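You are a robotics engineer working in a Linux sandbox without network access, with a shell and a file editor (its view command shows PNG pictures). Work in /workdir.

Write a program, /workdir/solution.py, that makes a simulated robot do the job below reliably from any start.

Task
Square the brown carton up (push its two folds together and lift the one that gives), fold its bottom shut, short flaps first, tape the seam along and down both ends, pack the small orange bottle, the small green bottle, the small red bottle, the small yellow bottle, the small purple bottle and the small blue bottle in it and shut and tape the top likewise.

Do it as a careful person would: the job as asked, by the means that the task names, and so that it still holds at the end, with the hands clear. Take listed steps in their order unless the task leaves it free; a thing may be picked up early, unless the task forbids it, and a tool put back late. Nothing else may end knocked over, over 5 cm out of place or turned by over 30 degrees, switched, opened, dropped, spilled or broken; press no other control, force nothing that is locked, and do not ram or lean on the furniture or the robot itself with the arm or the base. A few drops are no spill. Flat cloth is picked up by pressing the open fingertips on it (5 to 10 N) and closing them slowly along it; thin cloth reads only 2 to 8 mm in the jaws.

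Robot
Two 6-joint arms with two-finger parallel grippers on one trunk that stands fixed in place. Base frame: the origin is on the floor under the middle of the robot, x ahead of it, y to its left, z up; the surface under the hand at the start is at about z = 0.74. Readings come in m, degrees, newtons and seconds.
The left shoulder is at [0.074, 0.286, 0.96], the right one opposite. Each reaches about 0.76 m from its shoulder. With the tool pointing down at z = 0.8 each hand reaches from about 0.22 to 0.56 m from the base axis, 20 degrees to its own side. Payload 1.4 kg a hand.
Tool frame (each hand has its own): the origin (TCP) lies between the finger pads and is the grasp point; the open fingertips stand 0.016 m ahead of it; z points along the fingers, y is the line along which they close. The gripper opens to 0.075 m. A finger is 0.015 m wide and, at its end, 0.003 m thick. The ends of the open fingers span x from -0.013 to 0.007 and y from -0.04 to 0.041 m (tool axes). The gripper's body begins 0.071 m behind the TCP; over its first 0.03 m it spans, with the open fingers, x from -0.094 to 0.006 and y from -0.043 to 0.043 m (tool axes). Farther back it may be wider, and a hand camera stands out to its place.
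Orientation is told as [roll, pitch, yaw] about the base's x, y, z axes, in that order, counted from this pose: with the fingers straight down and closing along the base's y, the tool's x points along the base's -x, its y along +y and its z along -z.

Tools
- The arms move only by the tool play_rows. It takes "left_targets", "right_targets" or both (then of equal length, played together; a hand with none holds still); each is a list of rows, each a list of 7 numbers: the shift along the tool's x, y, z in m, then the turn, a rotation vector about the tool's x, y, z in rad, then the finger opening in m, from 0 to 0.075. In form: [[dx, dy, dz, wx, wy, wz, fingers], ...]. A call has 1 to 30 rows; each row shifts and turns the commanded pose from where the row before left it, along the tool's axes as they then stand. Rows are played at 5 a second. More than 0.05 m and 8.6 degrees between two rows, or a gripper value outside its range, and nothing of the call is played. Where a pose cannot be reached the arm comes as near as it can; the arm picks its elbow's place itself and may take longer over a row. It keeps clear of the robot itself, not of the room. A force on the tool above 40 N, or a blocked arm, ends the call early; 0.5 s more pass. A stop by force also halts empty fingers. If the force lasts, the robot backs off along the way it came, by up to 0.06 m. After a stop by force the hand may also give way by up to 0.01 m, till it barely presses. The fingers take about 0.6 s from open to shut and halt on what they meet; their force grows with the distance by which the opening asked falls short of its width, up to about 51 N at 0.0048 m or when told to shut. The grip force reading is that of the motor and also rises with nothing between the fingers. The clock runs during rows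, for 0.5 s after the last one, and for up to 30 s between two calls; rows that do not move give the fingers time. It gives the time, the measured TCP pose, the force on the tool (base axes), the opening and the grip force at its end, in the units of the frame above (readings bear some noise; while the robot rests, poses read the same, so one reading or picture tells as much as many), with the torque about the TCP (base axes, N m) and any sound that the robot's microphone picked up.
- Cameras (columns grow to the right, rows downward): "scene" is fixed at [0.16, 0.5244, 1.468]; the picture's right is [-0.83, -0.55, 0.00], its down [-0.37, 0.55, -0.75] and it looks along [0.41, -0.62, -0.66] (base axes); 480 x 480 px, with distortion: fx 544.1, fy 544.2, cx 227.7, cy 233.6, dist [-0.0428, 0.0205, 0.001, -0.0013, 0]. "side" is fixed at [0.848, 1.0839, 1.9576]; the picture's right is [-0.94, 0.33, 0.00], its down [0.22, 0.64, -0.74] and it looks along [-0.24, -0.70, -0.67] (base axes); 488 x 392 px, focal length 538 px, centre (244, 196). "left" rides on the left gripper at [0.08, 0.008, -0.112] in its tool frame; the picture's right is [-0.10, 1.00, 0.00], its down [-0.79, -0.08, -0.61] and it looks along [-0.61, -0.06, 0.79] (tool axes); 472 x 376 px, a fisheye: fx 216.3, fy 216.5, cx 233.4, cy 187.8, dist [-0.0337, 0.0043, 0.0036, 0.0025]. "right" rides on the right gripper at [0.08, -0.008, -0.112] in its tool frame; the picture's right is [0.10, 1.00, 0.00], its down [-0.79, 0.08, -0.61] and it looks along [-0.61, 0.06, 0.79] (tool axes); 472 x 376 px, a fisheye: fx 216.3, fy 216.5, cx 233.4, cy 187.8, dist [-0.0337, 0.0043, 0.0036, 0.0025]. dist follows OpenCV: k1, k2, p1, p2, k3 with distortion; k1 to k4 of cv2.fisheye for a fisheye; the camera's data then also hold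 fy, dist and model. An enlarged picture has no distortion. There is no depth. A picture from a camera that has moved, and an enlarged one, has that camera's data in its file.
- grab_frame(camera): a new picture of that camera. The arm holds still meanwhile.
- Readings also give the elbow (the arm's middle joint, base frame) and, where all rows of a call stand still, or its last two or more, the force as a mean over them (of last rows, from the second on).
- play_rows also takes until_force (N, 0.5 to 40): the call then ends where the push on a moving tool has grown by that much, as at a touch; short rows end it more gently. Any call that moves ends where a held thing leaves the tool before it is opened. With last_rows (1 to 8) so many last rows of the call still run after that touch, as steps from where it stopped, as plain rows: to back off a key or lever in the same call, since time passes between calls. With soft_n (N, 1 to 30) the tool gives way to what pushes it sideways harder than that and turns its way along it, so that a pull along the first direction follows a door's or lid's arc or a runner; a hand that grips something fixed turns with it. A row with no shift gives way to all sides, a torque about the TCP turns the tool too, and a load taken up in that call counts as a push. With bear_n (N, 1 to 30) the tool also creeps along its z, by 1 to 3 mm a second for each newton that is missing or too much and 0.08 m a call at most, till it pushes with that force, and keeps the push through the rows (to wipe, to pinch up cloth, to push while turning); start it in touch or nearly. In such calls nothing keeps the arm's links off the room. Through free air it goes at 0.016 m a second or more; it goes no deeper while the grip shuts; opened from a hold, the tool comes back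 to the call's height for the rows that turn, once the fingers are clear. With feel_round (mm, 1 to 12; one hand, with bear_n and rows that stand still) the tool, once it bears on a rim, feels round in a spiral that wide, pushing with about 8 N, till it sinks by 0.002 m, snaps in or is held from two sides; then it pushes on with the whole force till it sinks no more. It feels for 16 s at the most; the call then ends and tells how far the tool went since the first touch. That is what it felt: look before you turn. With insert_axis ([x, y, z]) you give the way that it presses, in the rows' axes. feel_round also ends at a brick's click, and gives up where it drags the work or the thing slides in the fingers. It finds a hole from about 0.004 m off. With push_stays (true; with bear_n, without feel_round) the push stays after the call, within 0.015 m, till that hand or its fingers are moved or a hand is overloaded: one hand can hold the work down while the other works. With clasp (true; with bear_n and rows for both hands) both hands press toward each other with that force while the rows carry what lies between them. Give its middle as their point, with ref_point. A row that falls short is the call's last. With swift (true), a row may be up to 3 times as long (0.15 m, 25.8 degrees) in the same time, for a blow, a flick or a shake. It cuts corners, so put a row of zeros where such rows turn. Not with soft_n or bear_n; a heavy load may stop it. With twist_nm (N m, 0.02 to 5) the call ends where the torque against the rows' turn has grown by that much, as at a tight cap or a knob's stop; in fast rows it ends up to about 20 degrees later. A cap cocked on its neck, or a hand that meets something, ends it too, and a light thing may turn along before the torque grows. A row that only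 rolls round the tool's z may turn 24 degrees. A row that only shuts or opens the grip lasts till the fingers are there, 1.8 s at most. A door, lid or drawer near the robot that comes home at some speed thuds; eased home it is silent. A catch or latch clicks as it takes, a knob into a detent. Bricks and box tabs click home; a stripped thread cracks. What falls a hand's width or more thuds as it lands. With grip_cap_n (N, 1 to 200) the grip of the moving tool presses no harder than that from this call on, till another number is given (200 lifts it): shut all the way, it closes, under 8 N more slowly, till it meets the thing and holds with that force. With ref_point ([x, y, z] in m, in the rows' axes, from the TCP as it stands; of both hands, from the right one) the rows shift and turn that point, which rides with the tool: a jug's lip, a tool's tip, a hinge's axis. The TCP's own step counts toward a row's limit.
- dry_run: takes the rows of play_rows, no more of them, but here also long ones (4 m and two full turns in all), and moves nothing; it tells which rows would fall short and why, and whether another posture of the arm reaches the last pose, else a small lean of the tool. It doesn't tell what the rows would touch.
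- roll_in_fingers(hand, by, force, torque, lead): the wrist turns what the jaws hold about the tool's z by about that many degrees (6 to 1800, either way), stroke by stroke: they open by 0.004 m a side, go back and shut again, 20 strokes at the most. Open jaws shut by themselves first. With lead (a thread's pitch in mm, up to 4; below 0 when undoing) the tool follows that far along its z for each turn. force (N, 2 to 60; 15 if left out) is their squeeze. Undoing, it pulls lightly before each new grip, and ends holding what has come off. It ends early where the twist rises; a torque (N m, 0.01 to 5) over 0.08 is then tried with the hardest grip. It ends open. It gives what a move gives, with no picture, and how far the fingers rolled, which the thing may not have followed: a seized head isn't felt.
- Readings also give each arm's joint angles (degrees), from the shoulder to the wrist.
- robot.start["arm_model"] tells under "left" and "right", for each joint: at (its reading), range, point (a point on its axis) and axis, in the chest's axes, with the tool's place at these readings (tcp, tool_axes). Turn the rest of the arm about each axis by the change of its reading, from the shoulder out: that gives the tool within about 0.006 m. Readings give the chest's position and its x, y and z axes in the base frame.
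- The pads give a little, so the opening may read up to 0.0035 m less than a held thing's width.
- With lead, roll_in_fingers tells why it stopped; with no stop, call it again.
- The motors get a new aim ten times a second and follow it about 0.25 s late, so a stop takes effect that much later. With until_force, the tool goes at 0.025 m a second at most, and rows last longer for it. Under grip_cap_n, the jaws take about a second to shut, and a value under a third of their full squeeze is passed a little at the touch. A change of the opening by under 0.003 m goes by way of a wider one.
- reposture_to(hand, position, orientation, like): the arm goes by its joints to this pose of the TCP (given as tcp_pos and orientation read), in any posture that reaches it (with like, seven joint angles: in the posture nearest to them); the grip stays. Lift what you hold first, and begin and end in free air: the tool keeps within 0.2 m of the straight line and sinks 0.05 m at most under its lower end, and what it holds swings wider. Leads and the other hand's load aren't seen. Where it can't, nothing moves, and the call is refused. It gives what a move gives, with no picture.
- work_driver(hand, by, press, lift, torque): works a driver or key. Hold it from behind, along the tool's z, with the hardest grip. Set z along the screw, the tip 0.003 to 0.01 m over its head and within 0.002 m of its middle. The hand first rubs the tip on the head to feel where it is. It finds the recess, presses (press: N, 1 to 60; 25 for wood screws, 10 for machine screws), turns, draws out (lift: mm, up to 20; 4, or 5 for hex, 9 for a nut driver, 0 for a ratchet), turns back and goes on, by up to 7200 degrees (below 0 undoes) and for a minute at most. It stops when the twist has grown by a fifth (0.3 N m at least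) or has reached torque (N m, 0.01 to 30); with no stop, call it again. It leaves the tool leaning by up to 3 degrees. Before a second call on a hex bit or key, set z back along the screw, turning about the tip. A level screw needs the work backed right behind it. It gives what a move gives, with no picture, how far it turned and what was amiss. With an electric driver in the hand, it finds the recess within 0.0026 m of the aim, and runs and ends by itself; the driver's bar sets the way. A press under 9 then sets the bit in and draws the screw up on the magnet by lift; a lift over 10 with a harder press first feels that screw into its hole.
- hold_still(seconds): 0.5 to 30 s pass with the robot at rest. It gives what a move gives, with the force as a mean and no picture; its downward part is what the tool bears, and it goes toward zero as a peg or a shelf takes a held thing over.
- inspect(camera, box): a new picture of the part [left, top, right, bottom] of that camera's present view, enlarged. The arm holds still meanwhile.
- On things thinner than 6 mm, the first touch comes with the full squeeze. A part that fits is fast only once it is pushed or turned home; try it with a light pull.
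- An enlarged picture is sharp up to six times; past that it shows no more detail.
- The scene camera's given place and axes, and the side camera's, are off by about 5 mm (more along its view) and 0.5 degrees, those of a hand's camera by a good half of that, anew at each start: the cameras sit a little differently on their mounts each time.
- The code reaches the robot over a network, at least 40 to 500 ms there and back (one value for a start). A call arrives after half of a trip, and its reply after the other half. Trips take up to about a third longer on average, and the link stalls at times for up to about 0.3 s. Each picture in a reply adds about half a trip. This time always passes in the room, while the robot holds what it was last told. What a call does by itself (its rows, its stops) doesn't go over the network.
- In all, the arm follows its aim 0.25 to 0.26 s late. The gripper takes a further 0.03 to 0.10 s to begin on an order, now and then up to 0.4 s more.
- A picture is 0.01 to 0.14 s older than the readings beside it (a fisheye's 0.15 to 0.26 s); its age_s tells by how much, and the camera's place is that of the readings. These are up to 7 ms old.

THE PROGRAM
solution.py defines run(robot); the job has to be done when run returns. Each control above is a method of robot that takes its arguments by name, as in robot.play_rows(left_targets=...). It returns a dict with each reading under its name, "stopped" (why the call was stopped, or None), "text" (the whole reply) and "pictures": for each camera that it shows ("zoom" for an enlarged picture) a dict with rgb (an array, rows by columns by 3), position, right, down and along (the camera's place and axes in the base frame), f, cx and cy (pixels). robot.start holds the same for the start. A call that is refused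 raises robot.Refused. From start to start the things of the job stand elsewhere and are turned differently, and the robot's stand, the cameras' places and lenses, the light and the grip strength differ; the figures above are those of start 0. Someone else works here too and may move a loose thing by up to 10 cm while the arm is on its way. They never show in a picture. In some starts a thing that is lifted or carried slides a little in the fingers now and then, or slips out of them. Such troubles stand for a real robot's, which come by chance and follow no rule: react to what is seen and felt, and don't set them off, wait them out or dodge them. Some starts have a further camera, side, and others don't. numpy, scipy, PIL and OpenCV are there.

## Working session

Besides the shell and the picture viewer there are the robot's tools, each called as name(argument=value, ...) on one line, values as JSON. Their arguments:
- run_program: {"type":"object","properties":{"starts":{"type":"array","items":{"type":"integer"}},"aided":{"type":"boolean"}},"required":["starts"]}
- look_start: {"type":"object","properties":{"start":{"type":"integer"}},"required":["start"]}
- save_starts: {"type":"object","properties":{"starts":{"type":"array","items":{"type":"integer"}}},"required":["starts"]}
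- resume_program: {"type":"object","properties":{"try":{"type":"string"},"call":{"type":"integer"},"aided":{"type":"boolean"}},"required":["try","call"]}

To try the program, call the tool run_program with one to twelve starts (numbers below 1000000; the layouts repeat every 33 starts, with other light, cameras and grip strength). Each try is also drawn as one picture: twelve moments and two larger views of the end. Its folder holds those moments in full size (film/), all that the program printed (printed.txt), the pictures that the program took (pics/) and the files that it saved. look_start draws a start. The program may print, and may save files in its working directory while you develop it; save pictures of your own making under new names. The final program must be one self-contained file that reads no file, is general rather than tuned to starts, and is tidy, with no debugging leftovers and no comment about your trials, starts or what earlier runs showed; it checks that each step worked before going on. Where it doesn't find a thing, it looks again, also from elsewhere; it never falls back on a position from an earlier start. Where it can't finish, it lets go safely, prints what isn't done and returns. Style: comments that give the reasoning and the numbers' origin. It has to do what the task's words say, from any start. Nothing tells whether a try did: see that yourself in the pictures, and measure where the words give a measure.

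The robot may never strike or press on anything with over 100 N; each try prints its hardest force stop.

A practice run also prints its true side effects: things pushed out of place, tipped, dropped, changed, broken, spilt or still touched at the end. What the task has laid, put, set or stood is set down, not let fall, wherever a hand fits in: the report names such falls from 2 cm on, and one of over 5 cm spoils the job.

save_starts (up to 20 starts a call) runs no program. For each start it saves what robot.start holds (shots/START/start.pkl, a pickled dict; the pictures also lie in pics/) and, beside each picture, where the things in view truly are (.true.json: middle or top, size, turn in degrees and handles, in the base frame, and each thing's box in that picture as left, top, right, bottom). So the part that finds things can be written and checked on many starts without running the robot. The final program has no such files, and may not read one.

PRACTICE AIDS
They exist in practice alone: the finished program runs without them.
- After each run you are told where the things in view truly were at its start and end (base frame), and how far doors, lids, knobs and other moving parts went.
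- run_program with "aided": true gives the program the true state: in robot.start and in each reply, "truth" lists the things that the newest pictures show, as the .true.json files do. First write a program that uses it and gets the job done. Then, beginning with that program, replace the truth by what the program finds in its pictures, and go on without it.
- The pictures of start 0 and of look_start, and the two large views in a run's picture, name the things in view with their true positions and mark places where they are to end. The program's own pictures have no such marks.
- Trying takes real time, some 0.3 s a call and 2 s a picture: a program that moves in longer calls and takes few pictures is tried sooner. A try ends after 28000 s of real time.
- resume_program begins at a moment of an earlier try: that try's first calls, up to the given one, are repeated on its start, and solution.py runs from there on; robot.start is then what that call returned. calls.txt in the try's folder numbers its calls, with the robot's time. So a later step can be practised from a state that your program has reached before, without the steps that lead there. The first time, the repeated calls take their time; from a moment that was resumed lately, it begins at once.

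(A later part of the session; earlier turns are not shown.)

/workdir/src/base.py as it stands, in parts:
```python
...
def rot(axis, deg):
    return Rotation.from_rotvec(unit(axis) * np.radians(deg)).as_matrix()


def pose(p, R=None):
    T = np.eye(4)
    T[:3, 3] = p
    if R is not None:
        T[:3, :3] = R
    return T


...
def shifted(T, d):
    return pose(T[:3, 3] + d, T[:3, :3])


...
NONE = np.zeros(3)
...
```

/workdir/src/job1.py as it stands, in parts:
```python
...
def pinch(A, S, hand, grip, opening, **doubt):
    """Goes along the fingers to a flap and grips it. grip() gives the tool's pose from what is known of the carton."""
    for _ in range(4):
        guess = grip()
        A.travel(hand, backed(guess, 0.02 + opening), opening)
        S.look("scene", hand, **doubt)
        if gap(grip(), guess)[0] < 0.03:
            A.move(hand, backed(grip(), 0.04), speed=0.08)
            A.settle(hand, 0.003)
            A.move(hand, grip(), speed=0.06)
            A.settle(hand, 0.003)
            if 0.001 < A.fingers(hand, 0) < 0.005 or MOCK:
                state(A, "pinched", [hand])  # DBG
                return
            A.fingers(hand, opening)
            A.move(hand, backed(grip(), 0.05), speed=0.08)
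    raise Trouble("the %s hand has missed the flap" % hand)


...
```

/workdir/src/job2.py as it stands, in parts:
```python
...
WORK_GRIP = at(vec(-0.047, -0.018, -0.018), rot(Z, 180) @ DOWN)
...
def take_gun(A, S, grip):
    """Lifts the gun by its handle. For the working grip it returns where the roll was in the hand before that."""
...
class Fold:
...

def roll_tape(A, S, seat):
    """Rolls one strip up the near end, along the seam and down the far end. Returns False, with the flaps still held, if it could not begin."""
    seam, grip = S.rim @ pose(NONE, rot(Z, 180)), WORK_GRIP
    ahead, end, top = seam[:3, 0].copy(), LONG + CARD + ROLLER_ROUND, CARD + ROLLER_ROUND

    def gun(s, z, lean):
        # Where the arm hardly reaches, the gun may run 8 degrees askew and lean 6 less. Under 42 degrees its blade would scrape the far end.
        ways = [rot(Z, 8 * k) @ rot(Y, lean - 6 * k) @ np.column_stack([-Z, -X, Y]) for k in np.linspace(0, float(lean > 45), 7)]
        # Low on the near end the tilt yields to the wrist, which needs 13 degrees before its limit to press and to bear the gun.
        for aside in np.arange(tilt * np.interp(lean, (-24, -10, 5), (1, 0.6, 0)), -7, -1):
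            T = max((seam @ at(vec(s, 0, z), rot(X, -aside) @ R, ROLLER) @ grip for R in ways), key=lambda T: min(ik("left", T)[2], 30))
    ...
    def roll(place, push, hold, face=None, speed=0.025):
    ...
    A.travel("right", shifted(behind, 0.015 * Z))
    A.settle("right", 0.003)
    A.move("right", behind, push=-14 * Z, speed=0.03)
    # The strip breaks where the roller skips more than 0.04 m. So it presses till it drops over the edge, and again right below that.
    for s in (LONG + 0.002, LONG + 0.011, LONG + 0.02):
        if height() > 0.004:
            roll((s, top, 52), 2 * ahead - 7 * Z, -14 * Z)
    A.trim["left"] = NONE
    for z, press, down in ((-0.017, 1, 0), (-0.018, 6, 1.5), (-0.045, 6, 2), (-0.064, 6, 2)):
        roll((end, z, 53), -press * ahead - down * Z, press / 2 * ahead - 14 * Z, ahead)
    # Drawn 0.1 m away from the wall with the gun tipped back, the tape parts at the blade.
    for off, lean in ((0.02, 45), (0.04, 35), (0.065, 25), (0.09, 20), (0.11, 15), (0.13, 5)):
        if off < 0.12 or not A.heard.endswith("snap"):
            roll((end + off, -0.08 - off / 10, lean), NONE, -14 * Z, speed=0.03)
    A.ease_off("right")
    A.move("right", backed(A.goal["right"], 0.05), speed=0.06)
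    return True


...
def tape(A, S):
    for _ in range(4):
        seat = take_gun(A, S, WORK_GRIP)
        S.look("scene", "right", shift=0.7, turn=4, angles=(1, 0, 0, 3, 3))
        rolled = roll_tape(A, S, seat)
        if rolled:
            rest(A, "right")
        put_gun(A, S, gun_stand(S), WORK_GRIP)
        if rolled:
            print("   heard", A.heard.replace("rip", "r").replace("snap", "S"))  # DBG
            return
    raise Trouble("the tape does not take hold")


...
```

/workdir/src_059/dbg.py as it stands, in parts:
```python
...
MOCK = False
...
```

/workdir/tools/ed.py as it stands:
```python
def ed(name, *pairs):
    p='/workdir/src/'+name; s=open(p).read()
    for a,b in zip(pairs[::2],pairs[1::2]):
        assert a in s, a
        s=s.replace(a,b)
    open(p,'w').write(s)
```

```bash
cd /workdir/tools; python3 - <<'E'
from ed import ed
ed('job2.py', '''    for z, press, down in ((-0.017, 1, 0), (-0.018, 6, 1.5), (-0.045, 6, 2), (-0.064, 6, 2)):
        roll((end, z, 53), -press * ahead - down * Z, press / 2 * ahead - 14 * Z, ahead)
''', '''    # Tape is laid only within 0.012 m of the seam, and the readings may be off by as much. So the roller seeks to both sides till a rip is heard.
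    before = A.heard
    for aside, press in ((0, 6), (0.01, 7), (-0.02, 7), (0.01, 7)):
        if A.heard == before and not (MOCK and aside):
            seam[:] = shifted(seam, aside * seam[:3, 1])
            roll((end + 0.004 * bool(aside), -0.017, 53), -ahead * (not aside), ahead / 2 - 14 * Z, None if aside else ahead)
            roll((end, -0.018, 53), -press * ahead - 1.5 * Z, 3 * ahead - 14 * Z, ahead)
    for z in (-0.045, -0.064):
        roll((end, z, 53), -6 * ahead - 2 * Z, 3 * ahead - 14 * Z, ahead)
''',
'def roll_tape(A, S, seat):', 'def roll_tape(A, S, seat, offset):',
'seam, grip = S.rim @ pose(NONE, rot(Z, 180)), WORK_GRIP', 'seam, grip = S.rim @ pose(-offset * Y, rot(Z, 180)), WORK_GRIP',
'''    for _ in range(4):
        seat = take_gun(A, S, WORK_GRIP)''', '''    for offset in (0.002, 0.002, 0.009, -0.005):
        seat = take_gun(A, S, WORK_GRIP)''',
'rolled = roll_tape(A, S, seat)', 'rolled = roll_tape(A, S, seat, offset)')
E
cd /workdir; cat src/job1.py
```

```text
def check(ok, otherwise):
    if not ok:
        raise Trouble(otherwise)


def reach(hand, p):
    return np.hypot(p[0] - 0.06, p[1] - 0.3 * SIDE[hand])


def aimed(hand, p, lean, turn=0.0):
    return at(p, reaching(hand, p, lean, turn))


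def backed(T, by):
    return T @ pose(-by * Z)


def rests(eye):
    """At rest the left arm is out of the sight of the scene camera at eye, which stands to the left, and the right hand overlooks the bottles."""
    sight = np.linspace(eye, grid((0.3, 0.55), (-0.1, 0.15), 0.8), 40).reshape(-1, 3), 0.0
    left = [aimed("left", vec(0.06 + 0.27 * cosd(a), 0.3 + 0.27 * sind(a), 0.98), 15) for a in (68, 85, 100)]
    return {"left": max(left, key=lambda T: min(apart(body("left", T), sight), -0.015)), "right": aimed("right", vec(0.29, -0.38, 0.98), 12, 25)}


def rest(A, *hands):
    for hand in hands:
        A.travel(hand, A.rests[hand], OPEN)


def peer(A, hand, p, normal):
    """Brings a hand's camera to where it sees p ahead of its fingers, from 0.22 m and from the side that normal points to."""
    free, chance, best = A.freedom(hand, OPEN), np.random.default_rng(0), (-9, ik(hand, A.goal[hand]))
    for _ in range(2500):
        q = best[1] + chance.normal(size=6) * chance.choice((2, 6, 20))
        T = fk(hand, q)
        d = apply(T, EYE) - p
        x, y, z = -unit(d) @ T[:3, :3]
        merit = min(unit(d) @ normal, 0.65) + 3 * min(0.15 - abs(x + 0.17), 0.55 - abs(y), z, 0) - 2 * abs(np.linalg.norm(d) - 0.22)
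        if merit > best[0] and T[2, 3] > TABLE + 0.14 and free(T).min() > 0.035:
            best = merit, q
    A.travel(hand, fk(hand, best[1]), OPEN)


def overlook(A, S, hand, y, lean=20):
    """Holds the hand's camera over the table. It looks 37 degrees ahead of the fingers, so only an upright hand sees the near edge."""
    T, free = at(vec(min(S.edge + 0.08, 0.4) + 0.002 * lean, y, 0.94), tool(lean, 0, 100 * (y - 0.3 * SIDE[hand]))), A.freedom(hand, OPEN)
    places = [shifted(T, d) for d in grid(0, SIDE[hand] * vec(0, 0.06, 0.12), (0, 0.04, 0.08))]
    A.travel(hand, max(places, key=lambda T: min(free(T).min(), 0.02)), OPEN)


def lookouts(A, S, hand, ys):
    """Yields the cameras to look with: the scene camera and the hand's, again and again from other places."""
    yield from (hand, "scene")
    for y, lean in zip(ys, (3, 30, 30, 3)):
        overlook(A, S, hand, y, lean)
        yield from (hand, "scene")


def flat(S):
    """Where the flat carton lies: on the table under the middle of its lower long wall, x toward the farther fold."""
    return S.rim @ inv(FLAT)


def lies_flat(S):
    return S.angles[0] < 45 and S.rim[2, 2] < 0.5


def slotted(S, cam, x):
    """How plainly a picture shows dark slots between the flat carton's upper flaps, at x."""
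    P = grid(x + np.linspace(-0.01, 0.01, 21), np.outer((-1, 1), np.linspace(0.07, 0.108, 8)).ravel(), 0.009)
    light, card = (sample(cam[k], project(cam, apply(flat(S), P)).reshape(21, -1, 2)) for k in ("light", "card"))
    shown = card.mean(0) > 0.6
    across = light @ shown / (shown.sum() + 2)
    return np.median(across) - across.min()


def find_flat(A, S):
    for hand, y in (("right", -0.15), ("left", 0.15), ("right", -0.05)):
        overlook(A, S, hand, y)
        S.rim, S.angles = pose(TABLE * Z, rot(Z, -90)) @ FLAT, np.r_[2, np.zeros(8)]
        # The outline is nearly the same a quarter turn on, and quite the same half a turn on. The slots lie 0.11 m from one fold only.
        for name in (hand, "scene"):
            S.find(S.view(name))
            S.maybe += [(turned(S.rim, apply(flat(S), WIDE * X), Z, a), S.angles) for a in (0, 90)]
        with contextlib.suppress(Trouble):
            if sum(slotted(S, cam, 0.082) - slotted(S, cam, 0.028) for cam in S.look("scene", hand, shift=2, angles=np.zeros(5)).values()) > 0:
                S.rim = turned(S.rim, apply(flat(S), WIDE * X), Z, 180)
            return
        rest(A, hand)
    raise Trouble("the carton is not to be seen")


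def find_gun(A, S):
    for name in lookouts(A, S, "left", (0.3, 0.4, 0.15, 0.1)):
        S.gun = gun_in(S.view(name))
        if S.gun is not None:
            return
    raise Trouble("the tape gun is not to be seen")


def spot_bottles(S, cam):
    """Notes the bottles that a picture shows standing on the table. Away from its known place, a bottle's colour has to be plain."""
    others = gun_solids(S.gun) + S.solids()
    found = [(cap, size, shares) for cap, size, shares in bottles_in(cam) if S.edge - 0.01 < cap[0] < S.edge + 0.45 and
             (cam.get("model") != "fisheye" or np.linalg.norm(cap - cam["position"]) < 0.42) and room((cap[None] - 0.09 * Z, 0), others) > 0.008]
    score = np.zeros((len(found), len(HUES)))
    for i, (cap, size, shares) in enumerate(found):
        for k, colour in enumerate(HUES):
            if colour in S.bottles:
                way = np.linalg.norm(cap - S.bottles[colour])
                score[i, k] = 1 + shares[k] if way < 0.035 else shares[k] * (1 - 2 * abs(size - 1)) * (way < 0.13) - 0.5
            elif colour not in S.packed and colour not in S.fallen:
                score[i, k] = shares[k] * (1 - 2 * abs(size - 1))
    seen = {list(HUES)[k]: found[i][:2] for i, k in zip(*linear_sum_assignment(score.clip(0), maximize=True)) if score[i, k] > 0.1}
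    S.bottles.update({colour: level(cap) + CAP_LEVEL * Z for colour, (cap, _) in seen.items()})
    spotted(S, "right" if cam.get("model") == "fisheye" else "scene", cam, seen)  # DBG
    return {colour: cap for colour, (cap, _) in seen.items()}


def spot_fallen(S, cams, colour, low, high):
    others = [[bottle_solid(cap)] for cap in S.bottles.values()] + ([] if lies_flat(S) else [S.solids()])
    score, M = lying_in(cams, colour, low, high, others)
    # In plain view a bottle scores over 0.6; of several views, it may be hidden in most.
    if score > (0.53 if len(cams) == 1 else 0.2):
        S.fallen[colour] = M


def find_bottles(A, S):
    """Finds every bottle that is not yet packed, and stands up those that have fallen."""
    def missing():
        return [colour for colour in HUES if colour not in {**S.bottles, **S.fallen, **S.packed}]

    for _ in range(12):
        cams = []
        for name in lookouts(A, S, "right", (-0.33, -0.28, -0.1, -0.12)):
            cams.append(S.view(name))
            spot_bottles(S, cams[-1])
            if not missing():
                break
        # A bottle that stands with its cap half hidden looks much like one that lies, so those are looked for last.
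        for colour in missing():
            spot_fallen(S, cams[::2] + cams[1::6], colour, (S.edge, -0.6, -180), (S.edge + 0.45, 0.12, 180))
        check(not missing(), "the %s bottle is not to be seen" % " and the ".join(missing()))
        if not S.fallen:
            return
        raise_bottle(A, S, min(S.fallen, key=lambda colour: reach("right", S.fallen[colour][:3, 3])))
    raise Trouble("a fallen bottle does not come up")


def survey(A, S):
    A.rests = rests(np.asarray(S.picture("scene")["position"]))
    rest(A, *HANDS)
    S.edge = table_edge(S.view("scene"))
    find_flat(A, S)
    overlook(A, S, "left", 0.27)
    S.edge = table_edge(S.look(*CAMERAS, angles=np.zeros(5))["scene"]) if not MOCK else S.edge
    find_gun(A, S)
    print("   gun", (S.gun[:3, 3] - TRUTH["blue tape gun"]["centre"]).round(3), round(yaw_of(S.gun) - TRUTH["blue tape gun"]["yaw"])) if "blue tape gun" in TRUTH else 0  # DBG
    find_bottles(A, S)


def work_place(S):
    """The rim's level pose while the carton stands: well on the table, and where both wrists keep 15 degrees from their limits."""
    return blend(pose(vec(0.415, 0.02, 0), rot(Z, -155)), pose(vec(0.47, -0.014, 0), rot(Z, -158)), ramp(S.edge, 0.32, 0.4))


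def pressing(hand, p):
    """A fingertip on p, as upright as the reach allows."""
    return aimed(hand, p, np.interp(reach(hand, p), (0.42, 0.62), (10, 35)))


def drags(S):
    """The ways on which the flat carton's middle is dragged to lie before the robot, bottom flaps toward it, 50 degrees at a time."""
    start, beside = flat(S) @ pose(WIDE * X), S.gun[1, 3] - 0.085
    end, turn = vec(max(0.48, S.edge + 0.145), np.clip(beside - 0.14, -0.015, 0.075), TABLE), wrap(-88 - yaw_of(start))
    if abs(turn) < 10 and np.abs(end - start[:3, 3]).max() < 0.022:
        return []
    way, count = [], 1 + int(abs(turn) / 50)
    for s in np.linspace(0, 1, 12 * count + 1):
        M = pose(start[:3, 3] + s * (end - start[:3, 3]), rot(Z, yaw_of(start) + s * turn))
        # Its corners swing out as it turns, and have to pass the gun.
        over = apply(M, grid((-0.135, 0.135), (-0.118, 0.118), 0))[:, 1].max() - beside
        way.append(shifted(M, -np.clip(over, 0, 0.2 * min(s, 1 - s)) * Y))
    return [way[12 * k:12 * k + 13] for k in range(count)]


def dragging(hand, way):
    spot = way[len(way) // 2][1, :3] * SIDE[hand] * 0.085 + 0.01 * Z
    return [pressing(hand, apply(M, spot)) for M in way]


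def lay_ready(A, S):
    for _ in range(6):
        if not drags(S):
            return
        for hand in HANDS:
            A.travel(hand, shifted(dragging(hand, drags(S)[0])[0], 0.05 * Z), 0)
        S.look(*HANDS, angles=np.zeros(5))
        for way in drags(S)[:1]:
            poses = {hand: dragging(hand, way) for hand in HANDS}
            A.both(*(shifted(poses[hand][0], 0.02 * Z) for hand in HANDS), speed=0.08)
            A.both(*(poses[hand][0] for hand in HANDS), (-5 * Z, -5 * Z), speed=0.04)
            # The pads grip the card twice as well as the card grips the table, which holds back with half the push.
            A.play({hand: [(b, 0, 2.5 * unit(apply(b, TIP) - apply(a, TIP) + 1e-6) - 5 * Z) for a, b in zip(p, p[1:])] for hand, p in poses.items()})
            state(A, "dragged")  # DBG
            A.ease_off(*HANDS)
            A.both(*(shifted(A.goal[hand], 0.06 * Z) for hand in HANDS), speed=0.08)
            S.rim = way[-1] @ inv(way[0]) @ S.rim
            S.look(*CAMERAS, shift=2.5, turn=12, angles=np.zeros(5))
    raise Trouble("the flat carton does not come along")


# The point of the tool that goes to the middle of a bottle's cap: the fingertips then reach just past the cap.
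CAP_GRIP = vec(0, 0, 0.009)


def cap_grip(A, cap, leans):
    """The roomiest grip on a cap, as straight from the shoulder as may be. leans tells for each lean how much room counts."""
    free = A.freedom("right", 0.06)
    grips = [(at(cap, reaching("right", cap, lean, turn), CAP_GRIP), most) for lean, most in leans.items() for turn in (0, 20, -20, 45, -45)]
    rooms = [min(most, *((free(U) * vec(1, 1, 1, 0.3)).min() for U in (T, hover(T), shifted(T, 0.02 * Z)))) for T, most in grips]
    return grips[np.argmax(rooms)][0]


def hover(T):
    return shifted(backed(T, 0.05), 0.015 * Z)


def grip_bottle(A, S, colour, foot, T):
    """Grips the bottle at the pose foot with the tool at T, and lifts it. Returns the tool's pose as seen from the foot, or None after a miss."""
    A.move("right", backed(T, 0.035), speed=0.08)
    A.settle("right")
    A.move("right", T, speed=0.05)
    A.settle("right", 0.003)
    hold = inv(foot) @ A.read("right")
    if 0.024 < A.fingers("right", 0) < 0.045 or MOCK:
        state(A, "gripped " + colour, ["right"])  # DBG
        # The closing fingers have drawn the bottle to their middle.
        hold = hold @ pose(apply(inv(hold), hold[2, 3] * Z)[1] * Y)
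        S.taken["right"] = colour, foot[:3, 3], T
        A.carry("right", np.c_[apply(inv(hold), grid(0, 0, (0.02, 0.045, 0.07))), np.full(3, 0.024)], weight=1.0, middle=apply(inv(hold), 0.045 * Z))
        S.bottles.pop(colour, None)
        A.move("right", shifted(T, 0.025 * Z), speed=0.06)
        return hold
    A.fingers("right", 0.065)
    A.move("right", hover(T))
    return None


def take_bottle(A, S, colour, leans):
    """Takes a standing bottle by its cap."""
    for again in range(6):
        if colour not in S.bottles:
            find_bottles(A, S)
        guess = S.bottles.pop(colour)
        T = cap_grip(A, guess, leans)
        S.bottles[colour] = guess
        A.travel("right", backed(hover(T), 0.03 * (again % 2)), 0.07)
        cap = spot_bottles(S, S.view("right")).get(colour)
        if cap is None:
            del S.bottles[colour]
        elif np.linalg.norm(cap - guess) < 0.035 and (again or margin("right", hover(shifted(T, cap - guess))) > 4):
            hold = grip_bottle(A, S, colour, pose(vec(*cap[:2], TABLE)), shifted(T, cap - guess))
            if hold is not None:
                return hold
    raise Trouble("the %s bottle could not be gripped" % colour)


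def set_bottle(A, T, opening, slack=1.0):
    A.move("right", T, push=-3.5 * Z, speed=0.03)
    state(A, "down", ["right"])  # DBG
    check(A.miss("right")[2] > -slack, "the bottle does not go down")
    A.load["right"] = 0.0, NONE
    A.ease_off("right")
    A.fingers("right", opening)
    A.carry("right")


def stand_bottle(A, S, colour, foot, T):
    """Stands the held bottle on the point foot of the table, where the tool's pose T puts it."""
    A.travel("right", shifted(T, 0.025 * Z))
    A.settle("right", 0.004)
    set_bottle(A, T, 0.065)
    S.bottles[colour] = level(foot) + CAP_LEVEL * Z
    A.move("right", hover(A.goal["right"]), speed=0.08)
    if colour not in spot_bottles(S, S.view("right")):
        A.move("right", hover(A.goal["right"]), speed=0.08)
        overlook(A, S, "right", foot[1])
        del S.bottles[colour]


def busy(S):
    """Balls that cover what the carton and the right hand sweep below the height of the caps."""
    balls = [(apply(work_place(S), [vec(0, 0.05, TABLE)]), [0.158])]
    if lies_flat(S):
        ways = drags(S)
        last = ways[-1][-1] if ways else flat(S) @ pose(WIDE * X)
        sheet = grid(np.linspace(-0.135, 0.135, 8), np.linspace(-0.118, 0.118, 7), 0.05)
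        grip = grid(np.linspace(0.05, 0.25, 6), np.linspace(-0.19, -0.07, 4), 0.05)
        balls += [(P, np.zeros(len(P))) for P in [apply(last, grip)] + [apply(M, sheet) for M in sum(ways, [last])]]
        balls += [body("right", T) for way in ways for T in dragging("right", way)[::3]]
    return [np.concatenate(part) for part in zip(*balls)]


def spare(swept, p):
    """How far a bottle at p is from being in the way, or too far off to be gripped from above."""
    return min(room(swept, [bottle_solid(p)]), 0.565 - reach("right", p))


def free_spot(A, S, holds, turns, wide=0.055):
    """The best pose on the table for a bottle that needs so wide a gap to the others, and that the tool has to hold in each of holds."""
    swept, free, origin = busy(S), A.freedom("right", 0.06), A.tip("right")

    def merit(P):
        foot = P[:3, 3]
        least = min(spare(swept, foot) - 0.015, 0.025, *(np.linalg.norm(level(cap - foot)) - wide for cap in S.bottles.values()))
        rooms = [(free(shifted(P @ hold, 0.025 * Z)) * vec(1, 1, 1, 0.5)).min() for hold in holds] if least > 0 else [least - 1]
        return min(least, *rooms) - 0.02 * np.linalg.norm(foot - origin)

    feet = grid(S.edge + np.arange(0.05, 0.33, 0.015), np.arange(-0.42, -0.05, 0.015), TABLE)
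    best = max((pose(p, rot(Z, bearing("right", p) + turn - atan2d(*holds[0][1::-1, 2]))) for p in feet for turn in turns), key=merit)
    print("   spot", origin.round(3), best[:3, 3].round(3), round(merit(best), 3), ik("right", best @ holds[0]).round())  # DBG
    return best


def make_room(A, S):
    """Stands those bottles aside that are in the way."""
    swept = busy(S)
    for _ in range(9):
        amiss = [colour for colour, cap in S.bottles.items() if spare(swept, cap) < (0.022 if lies_flat(S) and colour not in S.moved else 0.004)]
        if not amiss:
            return
        colour = min(amiss, key=lambda c: reach("right", S.bottles[c]))
        hold = take_bottle(A, S, colour, dict.fromkeys((20, 30, 40, 50, 60), 0.02))
        P = free_spot(A, S, [hold], (0, 30, -30))
        stand_bottle(A, S, colour, P[:3, 3], P @ hold)
        S.moved.append(colour)
        if colour not in S.bottles:
            find_bottles(A, S)
    raise Trouble("there is no room for the bottles")


def body_grip(lean, flip):
    """The tool's pose on a lying bottle's body, with the wrist leaning toward the cap."""
    return at(vec(-0.008, 0, ROUND), rot(Y, lean) @ rot(Z, flip) @ DOWN, 0.005 * Z)


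def raise_bottle(A, S, colour):
    """Stands a fallen bottle up. That takes a grip from the cap's side; where the arm does not get there, it first lays the bottle better."""
    guess, free = S.fallen.pop(colour), A.freedom("right", 0.06)

    def over(T):
        return shifted(backed(T, 0.06), 0.08 * Z)

    def merit(grip):
        T = guess @ body_grip(*grip)
        return min(0.012, *((free(U) * vec(1, 1, 1, 0.5)).min() for U in (shifted(T, 0.005 * Z), hover(T), over(T)))) + 0.007 * (grip[0] > 30)

    lean, flip = max(((lean, flip) for lean in (45, 36, 15, -5, -20, -35, -50) for flip in (0, 180)), key=merit)
    print("   raise", colour, lean, flip, round(merit((lean, flip)), 3), ik("right", guess @ body_grip(lean, flip)).round())  # DBG
    grip, S.fallen[colour], near = body_grip(lean, flip), guess, np.r_[guess[:2, 3], yaw_of(guess)]
    A.travel("right", over(guess @ grip), 0.07)
    del S.fallen[colour]
    cam = S.view("right")
    if colour not in spot_bottles(S, cam):
        spot_fallen(S, [cam], colour, near - (0.04, 0.04, 35), near + (0.04, 0.04, 35))
    if colour not in S.fallen or (gap(S.fallen[colour], guess) > vec(0.025, 15)).any():
        return
    M, turns = S.fallen.pop(colour), (0, 40, -40, 70, -70, 95, -95)
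    laid = None if lean > 30 else free_spot(A, S, [grip, body_grip(45, 180), over(body_grip(45, 180))], turns, 0.09) @ grip
    hold = grip_bottle(A, S, colour, M @ pose(vec(-TALL / 2, 0, ROUND), rot(Y, 90)), M @ grip)
    if hold is None:
        return
    if laid is None:
        P = free_spot(A, S, [hold], turns, 0.07)
        stand_bottle(A, S, colour, P[:3, 3], P @ hold)
    else:
        A.travel("right", shifted(laid, 0.025 * Z))
        set_bottle(A, laid, 0.06)
        A.move("right", hover(A.goal["right"]), speed=0.05)
        S.fallen[colour] = laid @ inv(grip)


def sweep_flap(A, S):
    """One stroke of the left fingertip, which takes the flap by its edge and over the top while the right one pins the carton."""
    def scoop(p):
        return at(p, flat(S)[:3, :3] @ rot(X, 28) @ rot(Y, -15) @ DOWN)

    def places(up):
        angle = -S.angles[RIGHT]
        before = vec(0.125, -HIGH / 2 - FLAP * cosd(angle) - 0.016, max(FLAP * sind(angle) - 0.008, 0.003 + up))
        # The pinning hand leans toward the flap no more than its reach needs, or its camera would be in the flap's way.
        pins = [flat(S) @ at(vec(0.128, 0.014, 0.01), rot(X, lean) @ rot(Y, 34) @ axes(-Z, x=-Y)) for lean in range(2, 30, 2)]
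        return scoop(apply(flat(S), before)), shifted(max(pins, key=lambda T: min(margin("right", T), 14)), up * Z)

    def stroke(angles, shares):
        # The push points 25 degrees inside the arc, which keeps the fingertip from going over the edge.
        pushes = [s * LONG_CREASE / FLAP / cosd(25) * (cosd(a) * away + sind(a) * Z) for a, s in zip(np.minimum(1.5 * angles, 65 - angles), shares)]
        A.play({"left": [(scoop(hinge + FLAP * (sind(a) * Z - cosd(a) * away) + slide * min(a / 20, 1) * Z), 0, f) for a, f in zip(angles, pushes)],
                "right": [(A.goal["right"], 0, -np.interp(a, (30, 60), (12, 9.5)) * Z - 0.6 * level(f)) for a, f in zip(angles, pushes)]})
        state(A, "arc")  # DBG
        # A fingertip that has gone over the edge runs ahead by 6 mm for each newton of its push.
        return A.miss("left") @ away > -0.018

    for hand, T in zip(HANDS, places(0.04)):
        A.travel(hand, T, 0)
    S.look(*HANDS, angles=(0, 0, 0, S.angles[RIGHT] / 8, 0))
    angle, away = max(-S.angles[RIGHT], 0), flat(S)[:3, 1]
    A.both(*places(0.02), speed=0.06)
    for hand in HANDS:
        A.settle(hand, 0.003)
    if angle < 18:
        # That flap overhangs the short one under it by 4 mm, so a fingertip that stands on the table catches it alone.
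        A.both(*places(0), (-2 * Z, -6 * Z), speed=0.04)
        state(A, "planted")  # DBG
        # A leaning finger jams when it is pushed along the table, so the carton is brought to the finger.
        A.move("right", shifted(A.goal["right"], -0.03 * away), push=-4 * Z - 3 * away, speed=0.03)
        A.both(scoop(A.tip("left")), shifted(A.goal["right"], -A.miss("right")), (4 * away, -12 * Z - away), speed=0.03)
        state(A, "in")  # DBG
        # The edge first slides down the finger's smooth side to its rubber tip.
        hinge, slide, angle = A.tip("left") + FLAP * away, 0.008, 0
    else:
        A.both(*places(0), (NONE, -11 * Z), speed=0.04)
        hinge, slide = apply(flat(S), vec(0.125, -HIGH / 2, -0.008)), 0
    S.rim, S.angles[RIGHT] = shifted(S.rim, ((hinge - S.rim[:3, 3]) @ away + 0.004) * away), -angle
    S.maybe = [(S.rim, np.where(np.arange(9) == RIGHT, -a, S.angles)) for a in (0, 30, 55)]
    if all(stroke(angles, np.clip(0.5 + (angles - angle) / 8, 0, 1)) for angles in np.linspace(angle, 118, 60).reshape(3, -1)):
        S.angles[RIGHT] = -55
        A.robot.hold_still(seconds=6)
        stroke(np.linspace(110, 55, 8), np.linspace(0.8, 0, 8))
    else:
        A.ease_off("left")
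        A.move("left", shifted(A.goal["left"], (TABLE + 0.06 - A.tip("left")[2]) * Z), speed=0.08)
    A.move("left", shifted(A.goal["left"], 0.025 * Z - 0.04 * away), speed=0.08)
    A.ease_off("right")
    A.move("right", shifted(A.goal["right"], 0.07 * Z), speed=0.08)
    S.look(*HANDS, angles=(0, 0, 0, 12, 0))


def raise_flap(A, S):
    """Bends the upper long bottom flap up, to have a handle on the flat carton. Below 50 degrees no hand can grip it."""
    for _ in range(5):
        if S.angles[RIGHT] < -50:
            return
        sweep_flap(A, S)
    raise Trouble("the flap does not come up")


def flap_grip(angle):
    """The right hand's grip on the raised flap of the flat carton, seen from the middle of that flap's crease."""
    return pose(0.047 * X, rot(X, angle)) @ at(vec(0, CARD / 2, 0.028), rot(Y, 38) @ axes(-Z, x=X))


def crease(square, side):
    """The middle of a long flap's crease, seen from the rim."""
    return pose(side * WIDE * vec(cosd(square), sind(square), 0))


def pinch(A, S, hand, grip, opening, **doubt):
    """Goes along the fingers to a flap and grips it. grip() gives the tool's pose from what is known of the carton."""
    for _ in range(4):
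        guess = grip()
        A.travel(hand, backed(guess, 0.02 + opening), opening)
        S.look("scene", hand, **doubt)
        if gap(grip(), guess)[0] < 0.03:
            A.move(hand, backed(grip(), 0.04), speed=0.08)
            A.settle(hand, 0.003)
            A.move(hand, grip(), speed=0.06)
            A.settle(hand, 0.003)
            if 0.001 < A.fingers(hand, 0) < 0.005 or MOCK:
                state(A, "pinched", [hand])  # DBG
                return
            A.fingers(hand, opening)
            A.move(hand, backed(grip(), 0.05), speed=0.08)
    raise Trouble("the %s hand has missed the flap" % hand)


def pinch_raised(A, S):
    pinch(A, S, "right", lambda: S.rim @ crease(S.angles[0], 1) @ flap_grip(S.angles[RIGHT]), 0.04, angles=(S.angles[0] / 15, 0, 0, 8, 0))


def pinch_other(A, S):
    """Between the short flaps a strip of the other long flap, 0.05 m wide, stands free even while the carton is flat."""
    grip = at(vec(0.047, -CARD / 2, 0.033), rot(Y, 36) @ axes(-Z, x=X))
    pinch(A, S, "left", lambda: S.rim @ crease(S.angles[0], -1) @ grip, 0.04, angles=(1, 0, 0, 5, 0), lift=0.8)


def stand_up(A, S):
    """Stands the flat carton up by its raised flap, bottom end up, and takes the opposite flap with the left hand."""
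    rest(A, "left")
    pinch_raised(A, S)
    start, lying, W, poses = flat(S) @ pose(WIDE * X), (S.rim, S.angles), work_place(S), [A.goal["right"]]
    for s in np.linspace(0, 1, 12):
        middle = start[:3, 3] + s * (W[:3, 3] + vec(0.025, 0.045, 0) - start[:3, 3])
        middle[2] = TABLE + 0.015 + (HIGH / 2 + FLAP) * sind(90 * s)
        S.rim = pose(middle, rot(Z, yaw_of(start) + s * wrap(-160 - yaw_of(start))) @ rot(X, 90 - 90 * s)) @ pose(HIGH / 2 * Z)
        poses.append(S.rim @ inv(lying[0]) @ poses[0])
    S.rim = shifted(S.rim, -0.01 * Z)
    try:
        A.move("right", poses, speed=0.1, spin=25)
        A.move("right", shifted(poses[-1], -0.01 * Z), speed=0.04)
        A.settle("right")
        state(A, "stood", ["right"])  # DBG
        pinch_other(A, S)
        check(A.width("right") > 0.001, "the flap has slipped from the right hand")
    except Trouble:
        # A flat carton does not stand by itself, so it is laid down again.
        A.fingers("left", 0.04)
        rest(A, "left")
        if A.width("right") > 0.001:
            A.move("right", poses[np.argmin([gap(T, A.goal["right"])[1] for T in poses])::-1], speed=0.08, spin=25)
        S.rim, S.angles = lying
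        raise


def open_walls(A, S):
    """Draws the long walls apart by the gripped flaps. Held 45 degrees past square for 20 s, the folds spring back to square."""
    rim, end, (first, raised) = S.rim, shifted(work_place(S), (TABLE + HIGH + FLAP + 0.005) * Z), S.angles[[0, RIGHT]]
    grips = {hand: inv(rim @ crease(first, -SIDE[hand])) @ A.goal[hand] for hand in HANDS}

    def draw(squares, rims, force):
        S.rim, S.angles[0] = end, min(0.7 * squares.max(), 90)
        A.play({hand: [(K @ crease(a, -SIDE[hand]) @ grips[hand], 0, -SIDE[hand] * force * min(1, a / 15) * K[:3, :3] @ vec(-sind(a), cosd(a), 0))
                       for a, K in zip(squares, rims)] for hand in HANDS})
        state(A, "drawn")  # DBG

    for shares in np.linspace(0.015, 1, 36).reshape(3, -1):
        draw(np.interp(shares, (0, 1), (first, 135)), [blend(rim, end, min(1.5 * s, 1)) for s in shares], 5)
    A.robot.hold_still(seconds=20)
    draw(np.linspace(130, 90, 10), [end] * 10, 0)
    A.both(*(shifted(A.goal[hand], -0.005 * Z) for hand in HANDS), (-Z, -Z), speed=0.03)
    A.fingers("left", 0.04)
    A.move("left", backed(A.goal["left"], 0.06))
    S.look("scene", "left")
    A.travel("left", shifted(A.goal["left"], 0.15 * Y))
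    # The raised flap is bent back 15 degrees past straight.
    hinge, T = S.rim @ crease(S.angles[0], 1), A.goal["right"]
    A.move("right", [turned(T, hinge[:3, 3], hinge[:3, 0], a) for a in np.linspace(0, 15 - raised, 10)], push=-3 * Z)
    state(A, "straight", ["right"])  # DBG
    S.angles[RIGHT] = -5
    A.move("right", turned(T, hinge[:3, 3], hinge[:3, 0], -raised))
    A.fingers("right", 0.05)
    A.move("right", backed(A.goal["right"], 0.06))


def square_up(A, S):
    if lies_flat(S):
        make_room(A, S)
        lay_ready(A, S)
        raise_flap(A, S)
        mark(A, "1raised")  # DBG
        stand_up(A, S)
    else:
        pinch_raised(A, S)
        pinch_other(A, S)
    open_walls(A, S)
    S.look("scene", "right")
    state(A, "square", [])  # DBG
    check(abs(S.angles[0] - 90) < 10, "the carton has not stayed square")
```

```bash
cd /workdir; cat tools/slips; for r in 055 056 058 059; do tools/slips $r | cut -c1-200; done; cd tools; ./dev; ./mm 14 25 | tail -40 | cut -c1-160
```

```text
#!/usr/bin/env python3
import sys
exec(open('/workdir/tools/redo.py').read())
for d in sorted(glob.glob('/workdir/runs/%s_start*'%sys.argv[1])):
    L=[l for l in log(d) if 'left_tcp_pos' in l['reply']]
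    for i,l in enumerate(L):
        s=l['reply'].get('stopped') or ''
        if 'left the tool' in s:
            h='left' if 'left hand' in s else 'right'; k=i-1
            while 0.015<L[k]['reply'][h+'_grip_width']<0.04 or 0.001<L[k]['reply'][h+'_grip_width']<0.006: k-=1
            g=L[k+1]['reply']; r=l['reply']
            builtins.print(d.split('/')[-1],l['n'],h,'w%.0f'%(g[h+'_grip_width']*1000),'t=%.0f dt=%.1f'%(r['time_s'],r['time_s']-g['time_s']),'moved',(np.subtract(r[h+'_tcp_pos'],g[h+'_tcp_pos'])*1000).round(),s[:18])
056_start22 526 right w0 t=861 dt=0.0 moved [0. 0. 0.] stopped in row 1 (
056_start5 155 left w22 t=296 dt=4.8 moved [-74. -46.  81.] stopped in row 9 (
056_start5 553 right w32 t=874 dt=2.7 moved [-2.  1. 24.] stopped in row 5 (
056_start7 629 right w32 t=1012 dt=7.9 moved [ 22. 144. 182.] stopped in row 21 
058_start25 624 right w32 t=1193 dt=6.9 moved [ 99.  -2. 232.] stopped in row 11 
058_start31 717 right w32 t=1149 dt=13.7 moved [-150.  352.  212.] stopped in row 15 
058_start6 482 right w0 t=740 dt=0.0 moved [0. 0. 0.] stopped in row 1 (
058_start6 607 right w32 t=933 dt=6.0 moved [ 17.  20. 171.] stopped in row 11 
059_start16 422 right w31 t=714 dt=2.5 moved [ 2. -1. 25.] stopped in row 5 (
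059_start16 564 right w32 t=966 dt=2.4 moved [ 3. -0. 28.] stopped in row 5 (
059_start21 632 right w42 t=1160 dt=0.0 moved [0. 0. 0.] stopped in row 11 
059_start25 105 right w32 t=200 dt=5.9 moved [-15.  -8.  25.] stopped in row 10 
059_start25 221 left w0 t=441 dt=0.0 moved [0. 0. 0.] stopped in row 1 (
059_start25 616 right w0 t=1165 dt=0.0 moved [0. 0. 0.] stopped in row 1 (
059_start7 60 right w31 t=97 dt=6.5 moved [   8. -210.  216.] stopped in row 13 
059_start8 515 right w32 t=900 dt=6.2 moved [ 47.  82. 140.] stopped in row 10 
059_start8 812 left w0 t=1352 dt=0.0 moved [0. 0. 0.] stopped in row 1 (
   call 106 after arc: arms, plate, things [  6.  50. 105.]
   call 267 after fold 93 93 [-60.  36.]: arms, plate, things [  8.  78. 125.]
   call 269 after fold 93 93 [-60.  36.]: arms, plate, things [ -8.  78. 227.]
   call 272 after held: arms, plate, things [ 0. 78. 47.]
   tilt 8
   slid [ 23.  -18.5  44. ] [-26.   17.5 -80.5]
   twist 287 18 2shut roll [-95.   0. -60.]
   twist 289 18 2shut roll [-95.   0. -35.]
   heard 
   stow [-0.053 -0.028  0.   ] 36 [-2.5 10. ] 90 [0. 5.] 7
   noted [-53. -28.  -0.]
   stow [-0.053  0.028  0.   ] 20 [ 5. 10.] 90 [5.  7.5] 4
   noted [-53.  28.  -0.]
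   call 427 after down: arms, plate, things [518.  10.  46.]
   call 429 after down: arms, plate, things [520.  14.  14.]
   call 430 after down: arms, plate, things [522.  12.   7.]
   call 431 after down: arms, plate, things [ 524.    6. 1000.]
   call 432 after gripped red: arms, plate, things [ 521.    5. 1000.]
   stow [ 0.053 -0.028  0.   ] 12 [-7.5  0. ] 0 [-7.5  0. ] 2
   call 433 after gripped red: arms, plate, things [ 367.   12. 1000.]
   noted [ 53. -28.  -0.]
   stow [0.053 0.028 0.   ] 12 [7.5 0. ] 0 [7.5 0. ] 1
   noted [53. 28. -0.]
   stow [-0.    -0.028  0.   ] 36 [-2.5  0. ] 90 [0. 0.] 9
   noted [  0. -28.  -0.]
   stow [-0.     0.024  0.   ] 28 [7.5 2.5] 90 [7.5 2.5] 6
   noted [ 0. 24. -0.]
   call 621 after fold 93 93 [-60.  36.]: arms, plate, things [  2.  75. 145.]
   parted 623 [2. 0.] [-8.  2.] 5shut fold 93 93 [-60.  36.]
   call 623 after fold 93 93 [-60.  36.]: arms, plate, things [ -9.  75. 178.]
   call 626 after held: arms, plate, things [ 2. 75. 54.]
   tilt 4
   slid [ 23.  -18.5  44. ] [-61.   -4.  -88.5]
   twist 640 19 5shut lifted
   twist 641 19 5shut roll [-95.  -0. -60.]
   twist 643 19 5shut roll [-95.  -0. -35.]
   call 648 after roll [-95.   0.  18.]: arms, plate, things [  1.  75. 300.]
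   heard 
0surv(22 12) 1squa(37 10) 1rais(9 34) 2shut(6 5) 3turn(21 19) 4pack(21 8) 5shut(5 11) 6retu(21 17)
mock 25 ok 1052 s 569 calls, cpu 114
```

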